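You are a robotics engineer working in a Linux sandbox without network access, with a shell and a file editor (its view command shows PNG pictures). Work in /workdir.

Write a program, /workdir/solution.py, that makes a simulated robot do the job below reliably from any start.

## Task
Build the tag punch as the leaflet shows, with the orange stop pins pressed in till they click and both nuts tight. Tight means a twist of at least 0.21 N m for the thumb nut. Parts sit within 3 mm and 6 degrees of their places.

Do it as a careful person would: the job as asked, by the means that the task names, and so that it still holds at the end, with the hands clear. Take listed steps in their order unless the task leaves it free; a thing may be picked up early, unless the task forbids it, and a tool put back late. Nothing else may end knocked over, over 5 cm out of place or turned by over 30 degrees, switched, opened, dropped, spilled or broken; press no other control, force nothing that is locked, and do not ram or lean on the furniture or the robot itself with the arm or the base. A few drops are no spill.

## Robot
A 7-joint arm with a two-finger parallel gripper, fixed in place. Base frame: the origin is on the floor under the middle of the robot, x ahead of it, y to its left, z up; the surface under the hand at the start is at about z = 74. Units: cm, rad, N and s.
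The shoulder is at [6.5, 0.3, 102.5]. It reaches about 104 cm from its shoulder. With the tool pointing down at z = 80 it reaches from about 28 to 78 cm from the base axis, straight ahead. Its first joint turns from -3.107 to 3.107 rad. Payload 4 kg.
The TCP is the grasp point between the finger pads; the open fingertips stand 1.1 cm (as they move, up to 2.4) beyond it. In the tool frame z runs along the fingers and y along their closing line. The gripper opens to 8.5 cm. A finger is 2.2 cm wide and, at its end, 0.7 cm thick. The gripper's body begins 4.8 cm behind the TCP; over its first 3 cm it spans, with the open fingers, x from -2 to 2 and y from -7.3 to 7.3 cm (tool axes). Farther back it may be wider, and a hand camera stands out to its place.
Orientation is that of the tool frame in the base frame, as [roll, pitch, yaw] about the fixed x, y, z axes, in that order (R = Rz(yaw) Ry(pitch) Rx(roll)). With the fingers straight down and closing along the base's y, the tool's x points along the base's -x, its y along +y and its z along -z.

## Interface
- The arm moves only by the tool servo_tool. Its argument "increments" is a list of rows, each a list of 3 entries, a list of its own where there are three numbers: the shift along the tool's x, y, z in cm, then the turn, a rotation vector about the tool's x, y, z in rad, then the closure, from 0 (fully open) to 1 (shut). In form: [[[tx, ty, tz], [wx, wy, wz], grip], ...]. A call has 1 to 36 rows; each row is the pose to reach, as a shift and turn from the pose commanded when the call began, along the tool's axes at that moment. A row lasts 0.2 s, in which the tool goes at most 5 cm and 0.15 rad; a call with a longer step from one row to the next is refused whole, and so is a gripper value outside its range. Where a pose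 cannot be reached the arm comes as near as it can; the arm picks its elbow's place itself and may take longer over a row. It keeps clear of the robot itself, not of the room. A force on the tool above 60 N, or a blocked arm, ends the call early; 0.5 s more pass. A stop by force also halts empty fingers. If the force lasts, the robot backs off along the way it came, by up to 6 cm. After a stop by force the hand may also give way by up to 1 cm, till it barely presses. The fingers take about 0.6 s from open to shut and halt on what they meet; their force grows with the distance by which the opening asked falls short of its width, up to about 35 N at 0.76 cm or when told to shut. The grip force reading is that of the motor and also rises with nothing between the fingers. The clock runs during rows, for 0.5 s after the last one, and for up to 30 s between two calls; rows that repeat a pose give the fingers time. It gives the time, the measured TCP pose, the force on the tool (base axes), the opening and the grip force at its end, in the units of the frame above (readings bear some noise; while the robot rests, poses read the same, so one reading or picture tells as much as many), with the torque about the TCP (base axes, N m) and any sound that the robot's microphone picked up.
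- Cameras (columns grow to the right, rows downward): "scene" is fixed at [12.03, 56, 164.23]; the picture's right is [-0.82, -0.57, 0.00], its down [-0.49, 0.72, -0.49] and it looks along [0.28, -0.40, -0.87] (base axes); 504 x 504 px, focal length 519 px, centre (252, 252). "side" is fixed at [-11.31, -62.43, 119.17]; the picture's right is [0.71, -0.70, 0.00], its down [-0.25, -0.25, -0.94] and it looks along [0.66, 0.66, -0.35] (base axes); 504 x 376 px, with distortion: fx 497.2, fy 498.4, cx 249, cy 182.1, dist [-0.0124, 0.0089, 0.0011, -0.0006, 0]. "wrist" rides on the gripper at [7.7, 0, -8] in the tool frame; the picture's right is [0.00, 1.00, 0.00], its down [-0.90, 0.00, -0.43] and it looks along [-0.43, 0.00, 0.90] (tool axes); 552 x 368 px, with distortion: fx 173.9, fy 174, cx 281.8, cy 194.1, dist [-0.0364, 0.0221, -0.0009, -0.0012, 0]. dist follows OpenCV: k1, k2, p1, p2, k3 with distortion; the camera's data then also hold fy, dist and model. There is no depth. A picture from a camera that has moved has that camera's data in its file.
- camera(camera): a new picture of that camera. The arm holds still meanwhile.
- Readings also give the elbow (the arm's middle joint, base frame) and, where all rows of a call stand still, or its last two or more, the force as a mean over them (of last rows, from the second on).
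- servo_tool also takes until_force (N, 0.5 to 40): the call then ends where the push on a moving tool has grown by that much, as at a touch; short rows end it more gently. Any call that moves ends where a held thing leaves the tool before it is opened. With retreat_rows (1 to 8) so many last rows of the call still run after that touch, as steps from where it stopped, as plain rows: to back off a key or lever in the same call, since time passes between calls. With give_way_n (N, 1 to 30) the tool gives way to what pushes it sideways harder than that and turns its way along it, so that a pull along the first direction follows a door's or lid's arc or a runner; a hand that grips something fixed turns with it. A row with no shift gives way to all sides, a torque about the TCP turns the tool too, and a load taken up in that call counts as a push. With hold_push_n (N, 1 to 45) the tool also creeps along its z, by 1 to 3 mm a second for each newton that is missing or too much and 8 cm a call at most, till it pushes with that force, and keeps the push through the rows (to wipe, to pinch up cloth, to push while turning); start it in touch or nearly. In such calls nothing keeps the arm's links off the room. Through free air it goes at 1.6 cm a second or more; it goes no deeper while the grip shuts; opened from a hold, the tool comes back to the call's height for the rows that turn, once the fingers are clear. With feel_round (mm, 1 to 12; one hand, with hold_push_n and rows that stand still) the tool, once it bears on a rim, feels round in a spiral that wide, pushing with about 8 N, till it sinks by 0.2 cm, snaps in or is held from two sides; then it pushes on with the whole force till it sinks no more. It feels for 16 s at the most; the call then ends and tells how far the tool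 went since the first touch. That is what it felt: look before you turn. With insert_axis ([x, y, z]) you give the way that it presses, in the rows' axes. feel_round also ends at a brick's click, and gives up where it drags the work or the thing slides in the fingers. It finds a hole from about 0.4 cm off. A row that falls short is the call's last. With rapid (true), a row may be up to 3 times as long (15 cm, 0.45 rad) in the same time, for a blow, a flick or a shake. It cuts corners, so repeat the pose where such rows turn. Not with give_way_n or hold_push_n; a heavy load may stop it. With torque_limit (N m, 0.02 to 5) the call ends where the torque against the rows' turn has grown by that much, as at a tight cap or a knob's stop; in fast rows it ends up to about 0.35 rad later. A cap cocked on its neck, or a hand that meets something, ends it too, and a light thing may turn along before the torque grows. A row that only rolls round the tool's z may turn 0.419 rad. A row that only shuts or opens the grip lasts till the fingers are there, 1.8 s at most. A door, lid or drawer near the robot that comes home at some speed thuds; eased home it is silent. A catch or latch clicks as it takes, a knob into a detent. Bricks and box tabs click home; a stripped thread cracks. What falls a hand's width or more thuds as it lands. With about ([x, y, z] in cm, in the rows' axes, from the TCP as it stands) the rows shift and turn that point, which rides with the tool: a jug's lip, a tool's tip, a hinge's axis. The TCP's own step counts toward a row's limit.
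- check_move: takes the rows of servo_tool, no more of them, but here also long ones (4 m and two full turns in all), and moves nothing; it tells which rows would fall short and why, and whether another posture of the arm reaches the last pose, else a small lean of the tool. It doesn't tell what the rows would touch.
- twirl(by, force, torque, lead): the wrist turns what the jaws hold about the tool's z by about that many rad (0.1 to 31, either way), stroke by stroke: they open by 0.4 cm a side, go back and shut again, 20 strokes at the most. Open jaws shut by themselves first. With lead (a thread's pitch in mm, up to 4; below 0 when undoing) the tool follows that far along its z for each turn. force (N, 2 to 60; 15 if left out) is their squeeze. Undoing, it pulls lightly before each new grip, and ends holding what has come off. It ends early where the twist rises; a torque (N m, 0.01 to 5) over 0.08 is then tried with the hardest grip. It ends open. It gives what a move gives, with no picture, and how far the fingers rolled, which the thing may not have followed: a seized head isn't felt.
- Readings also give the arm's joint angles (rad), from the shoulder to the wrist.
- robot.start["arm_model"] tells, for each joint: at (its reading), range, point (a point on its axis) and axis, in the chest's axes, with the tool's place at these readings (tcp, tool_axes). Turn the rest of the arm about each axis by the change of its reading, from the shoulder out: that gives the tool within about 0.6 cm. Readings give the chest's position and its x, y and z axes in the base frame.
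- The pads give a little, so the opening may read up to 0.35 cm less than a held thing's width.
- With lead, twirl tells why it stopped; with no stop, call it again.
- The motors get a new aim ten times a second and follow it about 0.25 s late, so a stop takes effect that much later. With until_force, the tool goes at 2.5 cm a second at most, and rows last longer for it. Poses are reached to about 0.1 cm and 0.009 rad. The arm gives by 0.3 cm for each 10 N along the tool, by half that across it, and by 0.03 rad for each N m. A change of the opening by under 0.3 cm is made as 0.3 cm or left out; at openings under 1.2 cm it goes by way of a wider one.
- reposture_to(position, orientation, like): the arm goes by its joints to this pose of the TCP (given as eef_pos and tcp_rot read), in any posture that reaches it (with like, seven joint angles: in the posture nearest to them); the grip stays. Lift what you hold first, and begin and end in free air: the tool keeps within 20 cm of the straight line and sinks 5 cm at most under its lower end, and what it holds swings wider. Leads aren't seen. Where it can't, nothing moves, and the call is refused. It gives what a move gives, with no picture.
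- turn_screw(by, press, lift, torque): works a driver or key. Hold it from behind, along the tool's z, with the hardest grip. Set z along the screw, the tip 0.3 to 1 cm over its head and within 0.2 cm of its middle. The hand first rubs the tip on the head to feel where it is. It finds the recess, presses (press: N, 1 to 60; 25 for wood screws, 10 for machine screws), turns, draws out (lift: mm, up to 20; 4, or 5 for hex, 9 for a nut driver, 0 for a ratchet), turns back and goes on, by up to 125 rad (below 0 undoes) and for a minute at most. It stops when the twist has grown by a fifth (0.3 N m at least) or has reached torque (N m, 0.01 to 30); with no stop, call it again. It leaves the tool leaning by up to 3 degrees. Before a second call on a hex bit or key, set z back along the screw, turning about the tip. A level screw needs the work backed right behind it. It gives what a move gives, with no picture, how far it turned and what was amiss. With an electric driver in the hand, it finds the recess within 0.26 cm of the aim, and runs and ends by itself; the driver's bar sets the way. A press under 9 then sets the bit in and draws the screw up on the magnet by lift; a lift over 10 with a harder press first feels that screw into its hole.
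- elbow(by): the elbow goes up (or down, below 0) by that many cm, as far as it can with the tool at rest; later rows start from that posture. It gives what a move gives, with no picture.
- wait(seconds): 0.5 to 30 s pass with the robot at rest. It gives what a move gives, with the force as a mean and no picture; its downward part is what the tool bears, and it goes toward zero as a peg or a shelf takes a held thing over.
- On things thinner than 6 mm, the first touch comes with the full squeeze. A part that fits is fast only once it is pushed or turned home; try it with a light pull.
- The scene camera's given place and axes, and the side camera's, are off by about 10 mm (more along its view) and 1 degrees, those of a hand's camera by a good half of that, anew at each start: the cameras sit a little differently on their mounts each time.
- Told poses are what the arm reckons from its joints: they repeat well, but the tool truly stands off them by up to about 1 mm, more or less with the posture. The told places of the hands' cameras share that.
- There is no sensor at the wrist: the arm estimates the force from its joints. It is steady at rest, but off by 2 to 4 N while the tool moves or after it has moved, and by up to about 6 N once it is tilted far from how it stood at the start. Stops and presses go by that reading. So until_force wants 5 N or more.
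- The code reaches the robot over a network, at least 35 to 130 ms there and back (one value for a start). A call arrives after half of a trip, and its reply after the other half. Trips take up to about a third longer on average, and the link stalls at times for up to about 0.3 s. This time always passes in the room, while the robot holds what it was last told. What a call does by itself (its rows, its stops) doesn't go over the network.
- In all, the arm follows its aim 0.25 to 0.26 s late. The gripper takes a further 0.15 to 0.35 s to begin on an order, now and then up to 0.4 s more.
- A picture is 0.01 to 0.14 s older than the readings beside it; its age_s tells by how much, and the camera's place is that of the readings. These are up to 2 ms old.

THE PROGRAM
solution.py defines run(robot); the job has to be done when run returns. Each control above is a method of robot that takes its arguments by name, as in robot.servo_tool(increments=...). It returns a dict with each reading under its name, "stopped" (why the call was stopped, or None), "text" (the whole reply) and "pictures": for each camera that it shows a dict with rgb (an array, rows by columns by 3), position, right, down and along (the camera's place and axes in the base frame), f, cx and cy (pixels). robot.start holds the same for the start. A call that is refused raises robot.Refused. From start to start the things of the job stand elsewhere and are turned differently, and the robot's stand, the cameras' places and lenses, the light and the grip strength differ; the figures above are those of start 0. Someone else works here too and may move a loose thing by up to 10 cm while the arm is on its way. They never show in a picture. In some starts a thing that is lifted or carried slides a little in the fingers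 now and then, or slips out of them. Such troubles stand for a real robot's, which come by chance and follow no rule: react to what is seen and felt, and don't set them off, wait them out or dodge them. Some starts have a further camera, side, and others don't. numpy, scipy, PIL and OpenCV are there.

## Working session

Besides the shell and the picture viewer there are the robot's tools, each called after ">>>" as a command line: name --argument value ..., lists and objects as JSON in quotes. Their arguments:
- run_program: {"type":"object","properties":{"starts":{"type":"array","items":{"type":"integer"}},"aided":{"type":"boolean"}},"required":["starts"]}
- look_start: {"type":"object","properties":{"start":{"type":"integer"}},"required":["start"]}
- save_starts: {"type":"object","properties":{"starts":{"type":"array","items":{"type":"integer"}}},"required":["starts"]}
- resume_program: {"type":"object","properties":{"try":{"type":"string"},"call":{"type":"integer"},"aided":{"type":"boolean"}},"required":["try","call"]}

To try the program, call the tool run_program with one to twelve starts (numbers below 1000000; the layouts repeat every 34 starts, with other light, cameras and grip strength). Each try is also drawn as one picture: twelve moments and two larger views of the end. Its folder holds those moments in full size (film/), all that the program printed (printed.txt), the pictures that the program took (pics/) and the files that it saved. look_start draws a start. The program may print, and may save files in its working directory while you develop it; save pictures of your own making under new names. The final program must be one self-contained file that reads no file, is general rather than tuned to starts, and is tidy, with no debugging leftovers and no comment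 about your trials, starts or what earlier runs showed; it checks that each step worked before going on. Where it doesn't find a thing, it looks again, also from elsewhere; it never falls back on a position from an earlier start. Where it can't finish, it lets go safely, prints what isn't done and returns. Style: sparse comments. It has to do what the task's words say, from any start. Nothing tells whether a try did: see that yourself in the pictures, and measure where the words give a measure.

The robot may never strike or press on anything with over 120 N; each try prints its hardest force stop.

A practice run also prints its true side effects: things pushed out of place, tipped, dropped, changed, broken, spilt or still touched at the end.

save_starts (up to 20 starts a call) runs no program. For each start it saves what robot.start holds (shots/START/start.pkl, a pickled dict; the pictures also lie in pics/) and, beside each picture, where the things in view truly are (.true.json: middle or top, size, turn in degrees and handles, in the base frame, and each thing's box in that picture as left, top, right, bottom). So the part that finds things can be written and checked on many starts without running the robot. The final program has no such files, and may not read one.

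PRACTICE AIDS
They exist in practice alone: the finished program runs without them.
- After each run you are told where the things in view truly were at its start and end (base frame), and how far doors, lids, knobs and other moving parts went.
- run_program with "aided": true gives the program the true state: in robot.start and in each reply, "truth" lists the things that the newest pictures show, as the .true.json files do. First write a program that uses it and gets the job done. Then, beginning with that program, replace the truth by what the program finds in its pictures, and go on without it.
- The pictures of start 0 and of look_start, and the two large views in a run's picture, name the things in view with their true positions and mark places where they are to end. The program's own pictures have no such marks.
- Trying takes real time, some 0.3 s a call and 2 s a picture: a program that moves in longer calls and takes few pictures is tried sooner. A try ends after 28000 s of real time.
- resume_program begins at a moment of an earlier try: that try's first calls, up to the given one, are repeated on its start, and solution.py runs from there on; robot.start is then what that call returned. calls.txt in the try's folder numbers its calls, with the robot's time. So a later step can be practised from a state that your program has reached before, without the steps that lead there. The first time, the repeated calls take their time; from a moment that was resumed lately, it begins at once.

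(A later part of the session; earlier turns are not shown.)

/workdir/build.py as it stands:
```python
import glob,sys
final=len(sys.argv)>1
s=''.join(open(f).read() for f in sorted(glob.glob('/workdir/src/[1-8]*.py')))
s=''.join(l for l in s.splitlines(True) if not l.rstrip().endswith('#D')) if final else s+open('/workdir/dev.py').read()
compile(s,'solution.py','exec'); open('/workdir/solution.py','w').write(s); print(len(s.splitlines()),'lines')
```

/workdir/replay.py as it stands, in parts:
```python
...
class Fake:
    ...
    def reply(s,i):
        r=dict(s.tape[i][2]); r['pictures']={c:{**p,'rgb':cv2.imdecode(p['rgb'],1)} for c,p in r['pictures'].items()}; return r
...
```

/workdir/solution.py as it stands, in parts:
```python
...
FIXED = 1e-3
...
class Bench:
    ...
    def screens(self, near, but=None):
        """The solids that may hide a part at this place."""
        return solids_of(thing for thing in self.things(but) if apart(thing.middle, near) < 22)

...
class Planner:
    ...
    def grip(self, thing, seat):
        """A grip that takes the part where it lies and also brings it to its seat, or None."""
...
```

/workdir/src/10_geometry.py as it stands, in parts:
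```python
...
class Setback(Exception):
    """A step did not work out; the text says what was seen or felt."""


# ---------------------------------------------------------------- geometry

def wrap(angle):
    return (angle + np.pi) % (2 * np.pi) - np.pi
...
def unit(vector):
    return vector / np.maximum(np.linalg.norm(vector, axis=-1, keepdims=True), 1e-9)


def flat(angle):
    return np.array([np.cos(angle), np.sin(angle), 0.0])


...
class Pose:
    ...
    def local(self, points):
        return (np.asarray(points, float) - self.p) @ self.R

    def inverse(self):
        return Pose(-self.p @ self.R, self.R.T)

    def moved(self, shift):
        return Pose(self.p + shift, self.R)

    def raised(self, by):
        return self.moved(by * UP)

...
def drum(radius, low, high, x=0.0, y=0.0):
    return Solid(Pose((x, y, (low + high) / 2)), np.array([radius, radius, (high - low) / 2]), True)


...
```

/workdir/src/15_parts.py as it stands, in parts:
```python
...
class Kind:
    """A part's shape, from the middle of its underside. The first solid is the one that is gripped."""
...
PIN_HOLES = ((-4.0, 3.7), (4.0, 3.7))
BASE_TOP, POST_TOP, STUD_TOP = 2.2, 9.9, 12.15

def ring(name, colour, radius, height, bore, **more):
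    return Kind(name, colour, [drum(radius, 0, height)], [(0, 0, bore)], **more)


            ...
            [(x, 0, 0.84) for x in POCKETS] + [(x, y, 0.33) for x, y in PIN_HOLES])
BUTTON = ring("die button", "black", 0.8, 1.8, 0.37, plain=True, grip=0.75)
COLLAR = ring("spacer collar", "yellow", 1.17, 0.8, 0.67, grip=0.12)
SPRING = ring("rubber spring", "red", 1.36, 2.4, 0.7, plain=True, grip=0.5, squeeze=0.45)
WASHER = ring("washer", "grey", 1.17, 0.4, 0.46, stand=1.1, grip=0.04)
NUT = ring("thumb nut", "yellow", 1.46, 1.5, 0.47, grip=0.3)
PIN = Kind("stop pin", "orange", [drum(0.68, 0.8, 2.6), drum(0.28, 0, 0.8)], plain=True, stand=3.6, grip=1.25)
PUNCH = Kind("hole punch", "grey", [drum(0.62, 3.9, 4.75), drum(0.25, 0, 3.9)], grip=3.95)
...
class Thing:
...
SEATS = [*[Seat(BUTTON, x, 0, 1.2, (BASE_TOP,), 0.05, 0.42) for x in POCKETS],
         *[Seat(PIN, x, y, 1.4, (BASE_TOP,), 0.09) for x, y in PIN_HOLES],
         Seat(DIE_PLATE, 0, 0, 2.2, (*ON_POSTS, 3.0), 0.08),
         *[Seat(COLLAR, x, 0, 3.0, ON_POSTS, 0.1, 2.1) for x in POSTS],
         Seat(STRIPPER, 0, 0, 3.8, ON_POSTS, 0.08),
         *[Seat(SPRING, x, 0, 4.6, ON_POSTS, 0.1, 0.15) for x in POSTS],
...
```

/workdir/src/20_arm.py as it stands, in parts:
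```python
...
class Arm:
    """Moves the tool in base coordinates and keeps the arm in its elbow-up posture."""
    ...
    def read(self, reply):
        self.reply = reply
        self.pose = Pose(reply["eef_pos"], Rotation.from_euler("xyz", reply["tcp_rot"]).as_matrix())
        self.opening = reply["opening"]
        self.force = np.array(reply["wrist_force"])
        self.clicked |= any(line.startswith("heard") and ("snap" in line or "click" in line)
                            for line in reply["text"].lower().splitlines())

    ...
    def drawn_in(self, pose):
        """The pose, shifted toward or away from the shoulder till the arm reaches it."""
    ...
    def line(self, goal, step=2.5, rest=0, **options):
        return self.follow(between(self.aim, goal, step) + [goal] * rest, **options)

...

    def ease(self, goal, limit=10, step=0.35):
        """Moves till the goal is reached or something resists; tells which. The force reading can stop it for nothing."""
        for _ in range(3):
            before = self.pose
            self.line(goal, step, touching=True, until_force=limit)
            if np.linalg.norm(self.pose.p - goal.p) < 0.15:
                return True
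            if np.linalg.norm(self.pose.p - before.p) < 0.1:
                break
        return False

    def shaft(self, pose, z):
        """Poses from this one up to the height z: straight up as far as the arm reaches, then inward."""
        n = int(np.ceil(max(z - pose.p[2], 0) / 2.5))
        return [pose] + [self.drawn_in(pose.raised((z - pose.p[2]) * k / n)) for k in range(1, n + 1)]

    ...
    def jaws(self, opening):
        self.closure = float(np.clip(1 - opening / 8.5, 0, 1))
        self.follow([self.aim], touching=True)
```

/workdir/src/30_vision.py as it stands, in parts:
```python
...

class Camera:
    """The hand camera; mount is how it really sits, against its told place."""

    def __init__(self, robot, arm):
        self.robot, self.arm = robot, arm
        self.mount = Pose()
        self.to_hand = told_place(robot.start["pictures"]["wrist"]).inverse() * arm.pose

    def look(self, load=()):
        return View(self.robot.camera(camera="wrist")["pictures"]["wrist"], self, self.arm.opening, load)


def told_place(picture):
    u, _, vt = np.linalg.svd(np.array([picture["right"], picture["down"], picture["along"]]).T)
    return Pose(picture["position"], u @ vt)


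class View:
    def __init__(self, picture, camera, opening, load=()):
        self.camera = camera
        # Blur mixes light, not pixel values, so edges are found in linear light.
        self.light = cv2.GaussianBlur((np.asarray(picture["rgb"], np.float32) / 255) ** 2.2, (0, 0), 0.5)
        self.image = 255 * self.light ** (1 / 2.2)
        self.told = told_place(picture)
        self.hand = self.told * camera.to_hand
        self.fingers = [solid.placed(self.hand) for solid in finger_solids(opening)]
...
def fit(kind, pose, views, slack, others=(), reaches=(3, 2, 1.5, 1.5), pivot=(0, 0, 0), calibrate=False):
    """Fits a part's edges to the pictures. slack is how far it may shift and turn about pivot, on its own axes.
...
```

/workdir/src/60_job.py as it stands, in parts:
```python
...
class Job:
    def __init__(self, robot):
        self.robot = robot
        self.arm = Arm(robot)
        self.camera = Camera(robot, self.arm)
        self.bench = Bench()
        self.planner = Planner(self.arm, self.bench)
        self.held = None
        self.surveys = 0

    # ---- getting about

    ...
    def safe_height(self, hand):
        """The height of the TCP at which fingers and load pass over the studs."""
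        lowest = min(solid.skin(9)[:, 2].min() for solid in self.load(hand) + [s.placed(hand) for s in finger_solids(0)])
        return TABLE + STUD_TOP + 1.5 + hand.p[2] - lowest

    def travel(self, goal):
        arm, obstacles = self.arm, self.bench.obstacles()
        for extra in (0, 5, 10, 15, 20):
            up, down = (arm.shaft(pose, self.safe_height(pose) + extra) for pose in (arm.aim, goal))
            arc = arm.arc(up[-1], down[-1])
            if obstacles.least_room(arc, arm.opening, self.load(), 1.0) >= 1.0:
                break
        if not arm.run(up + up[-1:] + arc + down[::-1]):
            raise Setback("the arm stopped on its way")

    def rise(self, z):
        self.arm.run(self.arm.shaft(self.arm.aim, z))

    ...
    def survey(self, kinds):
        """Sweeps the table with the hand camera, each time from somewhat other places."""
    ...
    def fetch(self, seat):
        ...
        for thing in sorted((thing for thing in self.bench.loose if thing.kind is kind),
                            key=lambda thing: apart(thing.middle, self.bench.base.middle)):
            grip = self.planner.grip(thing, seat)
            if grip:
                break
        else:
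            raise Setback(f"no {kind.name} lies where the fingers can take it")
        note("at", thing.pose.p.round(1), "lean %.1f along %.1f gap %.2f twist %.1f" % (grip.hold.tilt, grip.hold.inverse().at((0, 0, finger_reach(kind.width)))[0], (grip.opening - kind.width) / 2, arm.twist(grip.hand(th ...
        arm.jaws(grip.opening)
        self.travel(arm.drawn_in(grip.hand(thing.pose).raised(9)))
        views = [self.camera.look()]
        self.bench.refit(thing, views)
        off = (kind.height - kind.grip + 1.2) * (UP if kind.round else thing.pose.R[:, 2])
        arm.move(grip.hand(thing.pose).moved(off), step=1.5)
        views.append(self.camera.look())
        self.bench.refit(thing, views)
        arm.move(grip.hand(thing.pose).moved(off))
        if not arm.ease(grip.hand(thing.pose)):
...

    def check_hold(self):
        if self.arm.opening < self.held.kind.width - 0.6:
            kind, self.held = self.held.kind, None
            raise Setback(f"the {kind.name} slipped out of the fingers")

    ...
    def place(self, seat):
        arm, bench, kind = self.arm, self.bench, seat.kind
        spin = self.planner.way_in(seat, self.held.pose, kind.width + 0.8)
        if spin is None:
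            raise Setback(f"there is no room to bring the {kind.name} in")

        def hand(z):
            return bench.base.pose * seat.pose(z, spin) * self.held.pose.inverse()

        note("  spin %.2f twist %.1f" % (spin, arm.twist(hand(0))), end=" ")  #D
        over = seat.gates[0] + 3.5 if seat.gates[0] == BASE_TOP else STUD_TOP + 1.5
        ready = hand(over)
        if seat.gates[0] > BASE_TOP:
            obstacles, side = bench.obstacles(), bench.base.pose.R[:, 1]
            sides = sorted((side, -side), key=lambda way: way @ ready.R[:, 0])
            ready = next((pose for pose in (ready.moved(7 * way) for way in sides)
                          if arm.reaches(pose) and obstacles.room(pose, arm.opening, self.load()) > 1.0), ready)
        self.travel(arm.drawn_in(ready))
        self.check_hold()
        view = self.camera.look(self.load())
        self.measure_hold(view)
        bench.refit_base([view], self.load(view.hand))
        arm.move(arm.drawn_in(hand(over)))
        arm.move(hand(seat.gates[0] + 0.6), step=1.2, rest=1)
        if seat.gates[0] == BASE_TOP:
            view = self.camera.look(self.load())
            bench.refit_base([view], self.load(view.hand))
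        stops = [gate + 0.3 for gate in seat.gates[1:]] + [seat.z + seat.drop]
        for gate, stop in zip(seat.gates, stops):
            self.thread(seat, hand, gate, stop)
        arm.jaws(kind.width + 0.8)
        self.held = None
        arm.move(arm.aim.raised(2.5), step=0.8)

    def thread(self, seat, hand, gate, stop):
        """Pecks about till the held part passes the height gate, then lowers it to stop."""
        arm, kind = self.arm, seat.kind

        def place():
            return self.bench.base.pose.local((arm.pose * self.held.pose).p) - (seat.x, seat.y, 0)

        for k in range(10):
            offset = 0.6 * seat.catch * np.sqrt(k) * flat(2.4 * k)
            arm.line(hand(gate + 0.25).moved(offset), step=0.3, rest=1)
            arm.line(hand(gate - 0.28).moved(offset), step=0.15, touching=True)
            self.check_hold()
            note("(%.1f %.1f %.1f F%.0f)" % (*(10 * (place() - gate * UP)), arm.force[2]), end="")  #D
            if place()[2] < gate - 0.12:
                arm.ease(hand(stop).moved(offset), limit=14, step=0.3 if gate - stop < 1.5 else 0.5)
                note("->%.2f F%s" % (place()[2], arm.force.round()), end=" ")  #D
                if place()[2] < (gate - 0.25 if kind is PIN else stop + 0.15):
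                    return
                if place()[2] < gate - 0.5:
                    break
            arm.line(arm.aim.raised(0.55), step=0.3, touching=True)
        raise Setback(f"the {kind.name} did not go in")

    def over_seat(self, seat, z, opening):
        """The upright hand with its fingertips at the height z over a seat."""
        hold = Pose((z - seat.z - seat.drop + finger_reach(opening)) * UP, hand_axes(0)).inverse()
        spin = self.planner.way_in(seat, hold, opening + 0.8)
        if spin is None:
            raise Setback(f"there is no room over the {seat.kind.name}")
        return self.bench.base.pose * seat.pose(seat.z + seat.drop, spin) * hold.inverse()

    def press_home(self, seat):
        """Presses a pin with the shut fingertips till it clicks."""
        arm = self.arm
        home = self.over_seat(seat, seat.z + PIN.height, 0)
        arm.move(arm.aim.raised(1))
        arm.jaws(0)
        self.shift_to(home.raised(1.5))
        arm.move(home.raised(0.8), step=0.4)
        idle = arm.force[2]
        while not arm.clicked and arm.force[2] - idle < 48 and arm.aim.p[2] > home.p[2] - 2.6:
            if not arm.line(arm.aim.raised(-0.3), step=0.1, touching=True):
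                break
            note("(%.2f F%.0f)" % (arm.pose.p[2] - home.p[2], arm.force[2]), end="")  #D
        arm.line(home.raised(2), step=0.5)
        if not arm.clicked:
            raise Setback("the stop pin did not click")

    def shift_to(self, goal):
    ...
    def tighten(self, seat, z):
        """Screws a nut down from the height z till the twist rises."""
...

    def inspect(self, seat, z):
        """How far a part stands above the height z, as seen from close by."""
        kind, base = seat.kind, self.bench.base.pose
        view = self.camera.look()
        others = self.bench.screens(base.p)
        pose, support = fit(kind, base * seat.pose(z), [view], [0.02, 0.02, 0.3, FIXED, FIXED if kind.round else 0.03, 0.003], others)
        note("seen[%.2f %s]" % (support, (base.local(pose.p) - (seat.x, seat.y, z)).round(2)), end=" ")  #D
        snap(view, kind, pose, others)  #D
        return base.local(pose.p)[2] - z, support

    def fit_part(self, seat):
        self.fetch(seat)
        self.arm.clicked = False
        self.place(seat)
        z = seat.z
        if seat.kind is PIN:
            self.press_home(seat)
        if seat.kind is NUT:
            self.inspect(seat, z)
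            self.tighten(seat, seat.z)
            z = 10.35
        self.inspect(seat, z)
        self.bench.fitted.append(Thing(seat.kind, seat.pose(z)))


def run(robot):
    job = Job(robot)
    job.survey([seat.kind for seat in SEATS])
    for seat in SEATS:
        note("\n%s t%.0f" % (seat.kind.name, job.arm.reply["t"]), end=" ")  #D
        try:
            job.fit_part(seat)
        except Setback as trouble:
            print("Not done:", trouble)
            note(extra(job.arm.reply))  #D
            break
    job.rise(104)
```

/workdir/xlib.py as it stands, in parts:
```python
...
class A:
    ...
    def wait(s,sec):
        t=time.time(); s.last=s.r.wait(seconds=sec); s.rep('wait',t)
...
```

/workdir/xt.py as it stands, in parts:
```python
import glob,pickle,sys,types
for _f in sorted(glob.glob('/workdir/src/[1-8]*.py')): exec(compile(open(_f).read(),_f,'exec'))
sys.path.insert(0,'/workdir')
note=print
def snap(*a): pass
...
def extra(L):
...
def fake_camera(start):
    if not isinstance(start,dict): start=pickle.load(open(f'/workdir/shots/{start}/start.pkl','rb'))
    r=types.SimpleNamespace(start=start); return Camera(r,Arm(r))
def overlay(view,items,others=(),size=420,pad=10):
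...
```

```bash
cd /workdir && python3 - <<'E'
import re
def sub(f,*pairs):
    s=open(f).read()
    for a,b in zip(pairs[::2],pairs[1::2]):
        assert s.count(a)==1,(f,a,s.count(a)); s=s.replace(a,b)
    open(f,'w').write(s)
open('ed.py','w').write('''def sub(f,*pairs):
    f='/workdir/src/'+f if '/' not in f else f
    s=open(f).read()
    for a,b in zip(pairs[::2],pairs[1::2]):
        assert s.count(a)==1,(f,a,s.count(a)); s=s.replace(a,b)
    open(f,'w').write(s)
def cut(f,a,b,new):
    f='/workdir/src/'+f
    s=open(f).read(); i=s.index(a); j=s.index(b,i) if b else len(s)
    open(f,'w').write(s[:i]+new+s[j:])
''')
from ed import *
sub('15_parts.py','BUTTON = ring("die button", "black", 0.8, 1.8, 0.37, plain=True, grip=0.75)','BUTTON = Kind("die button", "black", [drum(0.79, 0.03, 1.76)], [(0, 0, 0.37)], plain=True, grip=0.75)',
 'SPRING = ring("rubber spring", "red", 1.36, 2.4, 0.7, plain=True, grip=0.5, squeeze=0.45)','SPRING = Kind("rubber spring", "red", [drum(1.38, 0.15, 2.3)], [(0, 0, 0.62)], plain=True, grip=0.5, squeeze=0.45)',
 'drum(0.68, 0.8, 2.6)','drum(0.69, 0.8, 2.6)')
cut('30_vision.py','class Camera:','def told_place','''class Camera:
    """The hand camera; mount is how it really sits, against its told place."""

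    def __init__(self, robot, arm):
        self.robot, self.arm = robot, arm
        self.mount = Pose()
        self.hands = []

    @property
    def to_hand(self):
        """The hand as seen from the camera's told place: a mean, since each pose reading bears some noise."""
        return Pose(np.mean([hand.p for hand in self.hands], 0), squared(np.mean([hand.R for hand in self.hands], 0)))

    def look(self, load=()):
        picture = self.robot.camera(camera="wrist")["pictures"]["wrist"]
        self.hands.append(told_place(picture).inverse() * self.arm.pose)
        return View(picture, self, self.arm.opening, load)


def squared(matrix):
    u, _, vt = np.linalg.svd(matrix)
    return u @ vt


''')
cut('30_vision.py','def told_place','class View','''def told_place(picture):
    return Pose(picture["position"], squared(np.array([picture["right"], picture["down"], picture["along"]]).T))


''')
sub('xt.py'.join(['/workdir/','']),"r=types.SimpleNamespace(start=start); return Camera(r,Arm(r))","r=types.SimpleNamespace(start=start); c=Camera(r,Arm(r)); c.hands=[Pose((7.72,-.007,-7.966),np.array([[0,1,0],[-.9026,0,-.4305],[-.4305,0,.9026]]).T).inverse()]; return c")
cut('20_arm.py','    def ease(','    def shaft(','''    def ease(self, goal, limit=10, step=0.35):
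        """Moves till the goal is reached or something resists; tells which. The force reading can stop it for nothing."""
        start, way = self.aim, unit(goal.p - self.aim.p)
        for _ in range(3):
            before = self.pose
            if not self.line(goal, step, touching=True, until_force=limit):
                self.aim = Pose(start.p + way * ((self.pose.p - start.p) @ way), goal.R)
            if (goal.p - self.pose.p) @ way < 0.15:
                return True
            if np.linalg.norm(self.pose.p - before.p) < 0.15:
                break
        return False

''')
cut('60_job.py','    def thread(','    def over_seat','''    def thread(self, seat, hand, gate, stop):
        """Pecks about till the held part passes the height gate, then lowers it to stop."""
        arm, kind = self.arm, seat.kind

        def depth():
            return gate - self.bench.base.pose.local((arm.pose * self.held.pose).p)[2]

        for k in range(12):
            offset = 0.6 * seat.catch * np.sqrt(k) * flat(2.4 * k)
            arm.line(hand(gate + 0.3).moved(offset), step=0.3, rest=1)
            arm.line(hand(gate - (0.75 if kind is PIN else 0.3)).moved(offset), step=0.15, touching=True)
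            self.check_hold()
            note("(%.1f %.1f %.1f F%.0f)" % (*(10 * (self.bench.base.pose * seat.pose(gate)).local((arm.pose * self.held.pose).p) @ self.bench.base.pose.R.T @ hand(0).R), arm.force[2]), end="")  #D
            if depth() > 0.13:
                if kind is PIN:
                    return
                arrived = arm.ease(hand(stop).moved(offset), limit=10, step=0.3 if gate - stop < 1.5 else 0.5)
                note("->%.2f F%s" % (gate - depth(), arm.force.round()), end=" ")  #D
                if arrived or (depth() > 1.5 and gate == seat.gates[-1]):
                    return
                if depth() > 0.6:
                    break
            arm.line(hand(gate + 0.3).moved(offset), step=0.3, touching=True)
        raise Setback(f"the {kind.name} did not go in")

''')
sub('60_job.py','''        arm.jaws(kind.width + 0.8)
        self.held = None
''','''        arm.line(Pose((*arm.aim.p[:2], max(arm.aim.p[2], arm.pose.p[2] - 0.05)), arm.aim.R), touching=True)
        arm.jaws(kind.width + 0.8)
        self.held, self.placed = None, True
''','''        self.held = None
        self.surveys = 0
''','''        self.held = None
        self.placed = False  # the part in hand has been let go in its seat, but not yet checked
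        self.surveys = 0
''','''        arm, bench, kind = self.arm, self.bench, seat.kind
        spin =''','''        arm, bench, kind = self.arm, self.bench, seat.kind
        arm.clicked = False
        spin =''')
sub('60_job.py','note("(%.1f %.1f %.1f F%.0f)" % (*(10 * (self.bench.base.pose * seat.pose(gate)).local((arm.pose * self.held.pose).p) @ self.bench.base.pose.R.T @ hand(0).R), arm.force[2]), end="")','note("(%.1f %.1f %.1f F%.0f)" % (*(10 * (hand(gate) * self.held.pose).local((arm.pose * self.held.pose).p)), arm.force[2]), end="")')
cut('60_job.py','    def inspect(',None,'''    def inspect(self, seat, z):
        """Where a part that should stand at the height z is seen to be, in the base's frame."""
        kind, base = seat.kind, self.bench.base.pose
        view = self.camera.look()
        others = self.bench.screens(base.p)
        slack = [0.02, 0.02, 0.3, FIXED, FIXED if kind.round else 0.03, 0.003]
        found = fit(kind, base * seat.pose(z), [view], slack, others)
        if found[1] < 0.7:
            tried = [fit(kind, base * seat.pose(guess), [view], slack, others)
                     for guess in np.arange(z - 0.8, seat.gates[0] + 0.5, 0.4)]
            found = max([found] + tried, key=lambda entry: entry[1] - 0.1 * (entry is not found))
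        pose, support = found
        note("seen[%.2f %s]" % (support, (base.local(pose.p) - (seat.x, seat.y, z)).round(2)), end=" ")  #D
        snap(view, kind, pose, others)  #D
        if support < 0.4:
            self.placed = False
            raise Setback(f"the {kind.name} is not to be seen in its place")
        return base.inverse() * pose

    def finish(self, seat):
        z = seat.z
        if seat.kind is PIN:
            self.press_home(seat)
        if seat.kind is NUT:
            self.tighten(seat, self.inspect(seat, z).p[2])
            z = NUT_TIGHT
        pose = self.inspect(seat, z)
        self.placed = False
        if pose.p[2] > z + 0.22 or pose.tilt > 0.03:
            self.bench.loose.append(Thing(seat.kind, self.bench.base.pose * pose))
            raise Setback(f"the {seat.kind.name} stands proud of its seat", again=False)
        self.bench.fitted.append(Thing(seat.kind, seat.pose(z)))

    # ---- keeping on

    def withdraw(self):
        arm = self.arm
        top = self.safe_height(arm.pose)
        if arm.pose.p[2] < top:
            arm.ease(arm.aim.raised(min(top - arm.aim.p[2], 1.5)), limit=25)
            self.rise(top)

    def build(self):
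        """Fits the parts in order; gives the names of those that are not done."""
        look_again, failures = True, 0
        while len(self.bench.fitted) < len(SEATS) and failures < 5:
            seats = SEATS[len(self.bench.fitted):]
            note("\\n%s t%.0f #%d" % (seats[0].kind.name, self.arm.reply["t"], len(_tape)), end=" ")  #D
            try:
                if look_again:
                    self.survey([seat.kind for seat in seats[bool(self.held or self.placed):]])
                    look_again = False
                if not self.held and not self.placed:
                    self.fetch(seats[0])
                if self.held:
                    self.place(seats[0])
                self.finish(seats[0])
                failures = 0
            except Setback as setback:
                print(f"Setback: {setback}.")
                note("\\n  SETBACK #%d" % len(_tape), setback, extra(self.arm.reply))  #D
                look_again, failures = setback.again, failures + 1
                self.withdraw()
        return [seat.kind.name for seat in SEATS[len(self.bench.fitted):]]


def run(robot):
    job = Job(robot)
    undone = job.build()
    job.rise(104)
    print("Not done: " + ", ".join(undone) if undone else "The tag punch is built.")
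''')
sub('60_job.py','''        self.travel(arm.drawn_in(ready))
''','''        self.travel(arm.drawn_in(ready))
''','''            raise Setback("the arm stopped on its way")''','''            if self.held:
                self.check_hold()
            raise Setback("the arm stopped on its way")''','''    def check_hold(self):
        if self.arm.opening''','''    def check_hold(self):
        if self.arm.reply["stopped"]:
            self.arm.read(self.robot.wait(seconds=1))
        if self.arm.opening''','''            arm.jaws(grip.opening)
            raise Setback(f"the fingers did not get''','''            arm.jaws(grip.opening)
            raise Setback(f"the fingers did not get''','''        if not arm.clicked:
            raise Setback("the stop pin did not click")''','''        if not arm.clicked:
            self.inspect(seat, seat.z + 0.4)
            raise Setback("the stop pin did not click", again=False)''')
sub('10_geometry.py','''seen or felt."""
''','''seen or felt."""

    def __init__(self, text, again=True):
        super().__init__(text)
        self.again = again  # whether the table has to be looked over anew
''')
sub('15_parts.py','BASE_TOP, POST_TOP, STUD_TOP = 2.2, 9.9, 12.15','BASE_TOP, POST_TOP, NUT_TIGHT, STUD_TOP = 2.2, 9.9, 10.35, 12.15')
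E
python3 build.py && python3 -m pyflakes solution.py 2>/dev/null | head
```

```text
1331 lines
```

```bash
cd /workdir; ls; wc -l src/*.py dev.py solution.py; cat src/10_geometry.py src/15_parts.py
```

```text
__pycache__
build.py
dev.py
ed.py
g1.py
g2.py
g3.py
mont.py
p_base.pkl
pics
replay.py
runs
shots
sn.py
solution.py
src
start0
t1.py
t10.py
t11.py
t12.py
t13.py
t14.py
t15.py
t16.py
t17.py
t18.py
t19.py
t2.py
t3.py
t4.py
t5.py
t6.py
t7.py
t8.py
t9.py
truth.py
v
x1.py
xe.py
xlib.py
xt.py
xv.py
   170 src/10_geometry.py
   137 src/15_parts.py
   137 src/20_arm.py
   154 src/30_vision.py
   124 src/40_plan.py
   112 src/45_bench.py
    34 src/50_room.py
    88 src/55_grips.py
   333 src/60_job.py
    42 dev.py
  1331 solution.py
  2662 total
"""Builds the tag punch: finds the parts with the hand camera, then fits them in the leaflet's order."""
from dataclasses import dataclass, field

import cv2
import numpy as np
from scipy.spatial.transform import Rotation

TABLE = 74.0
UP = np.array([0.0, 0.0, 1.0])


class Setback(Exception):
    """A step did not work out; the text says what was seen or felt."""

    def __init__(self, text, again=True):
        super().__init__(text)
        self.again = again  # whether the table has to be looked over anew


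# ---------------------------------------------------------------- geometry

def wrap(angle):
    return (angle + np.pi) % (2 * np.pi) - np.pi


def turn(vector):
    return cv2.Rodrigues(np.asarray(vector, float))[0]


def turn_of(matrix):
    return Rotation.from_matrix(matrix).as_rotvec()


def unit(vector):
    return vector / np.maximum(np.linalg.norm(vector, axis=-1, keepdims=True), 1e-9)


def flat(angle):
    return np.array([np.cos(angle), np.sin(angle), 0.0])


def apart(a, b):
    return float(np.hypot(a[0] - b[0], a[1] - b[1]))


class Pose:
    def __init__(self, p=(0, 0, 0), R=None):
        self.p = np.array(p, float)
        self.R = np.eye(3) if R is None else np.array(R, float)

    def __mul__(self, other):
        return Pose(self.at(other.p), self.R @ other.R)

    def at(self, points):
        return np.asarray(points, float) @ self.R.T + self.p

    def local(self, points):
        return (np.asarray(points, float) - self.p) @ self.R

    def inverse(self):
        return Pose(-self.p @ self.R, self.R.T)

    def moved(self, shift):
        return Pose(self.p + shift, self.R)

    def raised(self, by):
        return self.moved(by * UP)

    @property
    def yaw(self):
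        return float(np.arctan2(self.R[1, 0], self.R[0, 0]))

    @property
    def tilt(self):
        return float(np.arccos(np.clip(abs(self.R[2, 2]), 0, 1)))


def level(p, yaw=0.0):
    return Pose(p, turn(yaw * UP))


def between(a, b, step):
    spin = turn_of(a.R.T @ b.R)
    n = int(max(1, np.ceil(np.linalg.norm(b.p - a.p) / step), np.ceil(np.linalg.norm(spin) / 0.14)))
    return [Pose(a.p + (b.p - a.p) * k / n, a.R @ turn(spin * k / n)) for k in range(1, n + 1)]


def hand_axes(heading, lean=0.0):
    """Fingers down, the camera on the side of heading; lean swings the fingers toward that side."""
    return turn(heading * UP) @ np.diag([1.0, -1.0, -1.0]) @ turn([0, lean, 0])


@dataclass
class Solid:
    """A box, or a drum about its z axis."""
    frame: Pose
    half: np.ndarray
    round: bool = False

    def placed(self, pose):
        return Solid(pose * self.frame, self.half, self.round)

    def distance(self, points):
        d = np.abs(self.frame.local(points))
        if self.round:
            d = np.stack([np.hypot(d[..., 0], d[..., 1]) - self.half[0], d[..., 2] - self.half[2]], -1)
        else:
            d = d - self.half
        return np.linalg.norm(np.maximum(d, 0), axis=-1) + np.minimum(d.max(-1), 0)

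    def hides(self, points, eye, swell):
        half, origin = self.half + swell, self.frame.local(eye)
        ray = self.frame.local(points) - origin
        ray[np.abs(ray) < 1e-9] = 1e-9
        a, b = (-half - origin) / ray, (half - origin) / ray
        enter, leave = np.minimum(a, b).max(1), np.maximum(a, b).min(1)
        if self.round:
            square = (ray[:, :2] ** 2).sum(1)
            middle = -(ray[:, :2] @ origin[:2]) / square
            chord = np.sqrt(np.maximum(middle ** 2 - (origin[:2] @ origin[:2] - half[0] ** 2) / square, 0))
            enter, leave = np.maximum(enter, middle - chord), np.minimum(leave, middle + chord)
        return (enter < leave) & (leave > 0) & (enter < 1)

    def skin(self, spacing):
        """Points spread over the surface."""
        counts = np.ceil(2 * self.half / spacing).astype(int) + 1
        if self.round:
            counts[:2] = max(counts[0], 5)
        grid = np.stack(np.meshgrid(*[np.linspace(-1, 1, n) for n in counts]), -1).reshape(-1, 3)
        grid = grid[np.abs(grid).max(1) > 0.999]
        if self.round:
            grid[:, :2] = unit(grid[:, :2]) * np.abs(grid[:, :2]).max(1, keepdims=True)
        return self.frame.at(grid * self.half)


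def box(x, y, z):
    spans = np.sort(np.array([x, y, z], float))
    return Solid(Pose(spans.mean(1)), np.diff(spans).ravel() / 2)


def drum(radius, low, high, x=0.0, y=0.0):
    return Solid(Pose((x, y, (low + high) / 2)), np.array([radius, radius, (high - low) / 2]), True)


def hidden(points, eye, solids, swell):
    out = np.zeros(len(points), bool)
    for solid in solids:
        out |= solid.hides(points, eye, swell)
    return out


def finger_reach(opening):
    """How far the fingertips stand beyond the TCP; they swing on a parallel linkage."""
    return float(np.sqrt(5.715 ** 2 - (opening / 2 - 0.5) ** 2) - 3.27)


def finger_solids(opening):
    tip, gap = finger_reach(opening), opening / 2
    solids = [box((-1.95, 1.95), (-7.2, 7.2), (-10.4, -5.2))]
    for s in (-1, 1):
        solids += [box((-1.1, 1.1), (s * gap, s * (gap + 0.72)), (tip - 3.8, tip)),
                   box((-0.8, 0.8), (s * gap, s * (gap + 1.35)), (tip - 3.8, tip - 0.5)),
                   box((-1.5, 1.5), (s * gap, s * (gap + 3.2)), (tip - 5.2, tip - 3.7)),
                   box((-1.95, 1.95), (s * min(gap, 1.0), s * min(gap + 4.5, 7.4)), (tip - 7.6, tip - 5.0))]
    return solids


HAND_BODY = [drum(3.9, -16, -10.2), drum(4.7, -34, -16), box((-5.6, -1.9), (-1.8, 1.8), (-12.6, -8.6)),
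             box((6.4, 10.1), (-1.6, 1.6), (-12, -8.2)), box((3.7, 6.5), (-0.8, 0.8), (-12.5, -10)),
             box((3.7, 8.3), (-4.7, 4.7), (-17.6, -13.3))]


# ---------------------------------------------------------------- the parts

def circle(x, y, z, radius):
    a = np.linspace(0, 2 * np.pi, int(14 + 16 * radius), endpoint=False)
    return (np.c_[x + radius * np.cos(a), y + radius * np.sin(a), z + 0 * a], np.c_[-np.sin(a), np.cos(a), 0 * a])


def stroke(a, b):
    a, b = np.array(a, float), np.array(b, float)
    n = int(np.ceil(np.linalg.norm(b - a) / 0.35))
    return a + np.outer((np.arange(n) + 0.5) / n, b - a), np.tile(unit(b - a), (n, 1))


@dataclass(eq=False)
class Kind:
    """A part's shape, from the middle of its underside. The first solid is the one that is gripped."""
    name: str
    colour: str
    solids: list
    holes: list = ()
    plain: bool = False  # top and sides look alike, so that only the outline shows well
    stand: float = 0.0  # height of the rack or block that it is laid out on
    grip: float = 0.15  # height of the fingertips above its underside
    squeeze: float = 9.0

    def __post_init__(self):
        self.body = self.solids[0]
        self.round = self.body.round
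        self.width = 2 * self.body.half[1]
        self.height = self.body.frame.p[2] + self.body.half[2]

    def edges(self, eye):
        """Points and tangents of the edges that show best from eye, in the part's own frame."""
        side = 1 if eye[2] > self.body.frame.p[2] else -1
        face = self.body.frame.p[2] + side * self.body.half[2]
        curves = [circle(x, y, face, radius) for x, y, radius in self.holes]
        for solid in self.solids:
            (x, y, z), (a, b, c) = solid.frame.p, solid.half
            near, far = z + side * c, z - side * c
            if solid.round:
                toward = np.arctan2(eye[1] - y, eye[0] - x)
                spread = np.arccos(min(1.0, a / max(apart(eye, (x, y)), 1e-6)))
                points, tangents = circle(x, y, near, a)
                curves.append((points, tangents))
                if self.plain or c > 3 * a:
                    flanks = [np.array([x, y, 0]) + a * flat(toward + s * spread) for s in (-1, 1)]
                    curves += [stroke(p + near * UP, p + far * UP) for p in flanks if spread > 0.5]
                    facing = (points - (x, y, near)) @ flat(toward) > a * np.cos(spread)
                    curves.append((points[facing] + (far - near) * UP, tangents[facing]))
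            else:
                corners = np.array([(a, b), (-a, b), (-a, -b), (a, -b), (a, b)]) + (x, y)
                facing = [eye[1] > y + b, eye[0] < x - a, eye[1] < y - b, eye[0] > x + a]
                for p, q, faces in zip(corners, corners[1:], facing):
                    at = far if self.plain and faces else near
                    curves.append(stroke((*p, at), (*q, at)))
        points, tangents = (np.vstack(part) for part in zip(*curves))
        shown = ~hidden(points, eye, self.solids, -0.03)
        return points[shown], tangents[shown]


POSTS = (-7.8, 7.8)
POCKETS = (-4.2, 0.0, 4.2)
PIN_HOLES = ((-4.0, 3.7), (4.0, 3.7))
BASE_TOP, POST_TOP, NUT_TIGHT, STUD_TOP = 2.2, 9.9, 10.35, 12.15


def ring(name, colour, radius, height, bore, **more):
    return Kind(name, colour, [drum(radius, 0, height)], [(0, 0, bore)], **more)


def plate(name, colour, height, bore=None, **more):
    holes = [(x, 0, 0.64) for x in POSTS] + [(x, 0, bore) for x in POCKETS if bore]
    return Kind(name, colour, [box((-9.7, 9.7), (-2, 2), (0, height))], holes, stand=1.2, **more)


BASE = Kind("base", "other", [box((-10, 10), (-4.0, 5.2), (0, BASE_TOP))]
            + [drum(0.6, BASE_TOP, POST_TOP, x) for x in POSTS]
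            + [drum(0.29, STUD_TOP - 0.1, STUD_TOP, x) for x in POSTS],
            [(x, 0, 0.84) for x in POCKETS] + [(x, y, 0.33) for x, y in PIN_HOLES])
BUTTON = Kind("die button", "black", [drum(0.79, 0.03, 1.76)], [(0, 0, 0.37)], plain=True, grip=0.75)
COLLAR = ring("spacer collar", "yellow", 1.17, 0.8, 0.67, grip=0.12)
SPRING = Kind("rubber spring", "red", [drum(1.38, 0.15, 2.3)], [(0, 0, 0.62)], plain=True, grip=0.5, squeeze=0.45)
WASHER = ring("washer", "grey", 1.17, 0.4, 0.46, stand=1.1, grip=0.04)
NUT = ring("thumb nut", "yellow", 1.46, 1.5, 0.47, grip=0.3)
PIN = Kind("stop pin", "orange", [drum(0.69, 0.8, 2.6), drum(0.28, 0, 0.8)], plain=True, stand=3.6, grip=1.25)
PUNCH = Kind("hole punch", "grey", [drum(0.62, 3.9, 4.75), drum(0.25, 0, 3.9)], grip=3.95)
DIE_PLATE = plate("die plate", "grey", 0.8, 0.86)
STRIPPER = plate("stripper plate", "yellow", 0.8, 0.36)
PUNCH_PLATE = plate("punch plate", "black", 0.8, 0.32, plain=True)
HEAD_PLATE = plate("head plate", "blue", 1.2, grip=0.3)
BLOCK = Kind("pin block", "timber", [box((-11.5, 11.5), (-2.2, 2.2), (0, 4.4))])
LEAFLET = Kind("leaflet", "white", [box((-21, 21), (0, 29.7), (-0.3, 0))])


@dataclass(eq=False)
class Thing:
    kind: Kind
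    pose: Pose

    @property
    def solids(self):
        return [solid.placed(self.pose) for solid in self.kind.solids]

    @property
    def middle(self):
        return self.pose.at(self.kind.body.frame.p)


@dataclass(eq=False)
class Seat:
    """A part's place in the base's frame."""
    kind: Kind
    x: float
    y: float
    z: float
    gates: tuple  # heights at which it may catch on its way down
    catch: float  # how far off it may be and still go in
    drop: float = 0.0  # the last of the way, where the fingers cannot follow

    def pose(self, z, spin=0.0):
        return level((self.x, self.y, z), spin)


ON_POSTS = (STUD_TOP, POST_TOP)
SEATS = [*[Seat(BUTTON, x, 0, 1.2, (BASE_TOP,), 0.05, 0.42) for x in POCKETS],
         *[Seat(PIN, x, y, 1.4, (BASE_TOP,), 0.09) for x, y in PIN_HOLES],
         Seat(DIE_PLATE, 0, 0, 2.2, (*ON_POSTS, 3.0), 0.08),
         *[Seat(COLLAR, x, 0, 3.0, ON_POSTS, 0.1, 2.1) for x in POSTS],
         Seat(STRIPPER, 0, 0, 3.8, ON_POSTS, 0.08),
         *[Seat(SPRING, x, 0, 4.6, ON_POSTS, 0.1, 0.15) for x in POSTS],
         Seat(PUNCH_PLATE, 0, 0, 7.0, ON_POSTS, 0.08),
         *[Seat(PUNCH, x, 0, 4.0, (7.8, 4.6), 0.08, 0.1) for x in POCKETS],
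         Seat(HEAD_PLATE, 0, 0, 8.8, ON_POSTS, 0.08),
         *[Seat(WASHER, x, 0, 10.0, (STUD_TOP,), 0.1, 0.15) for x in POSTS],
         *[Seat(NUT, x, 0, 11.07, (STUD_TOP,), 0.1) for x in POSTS]]
```

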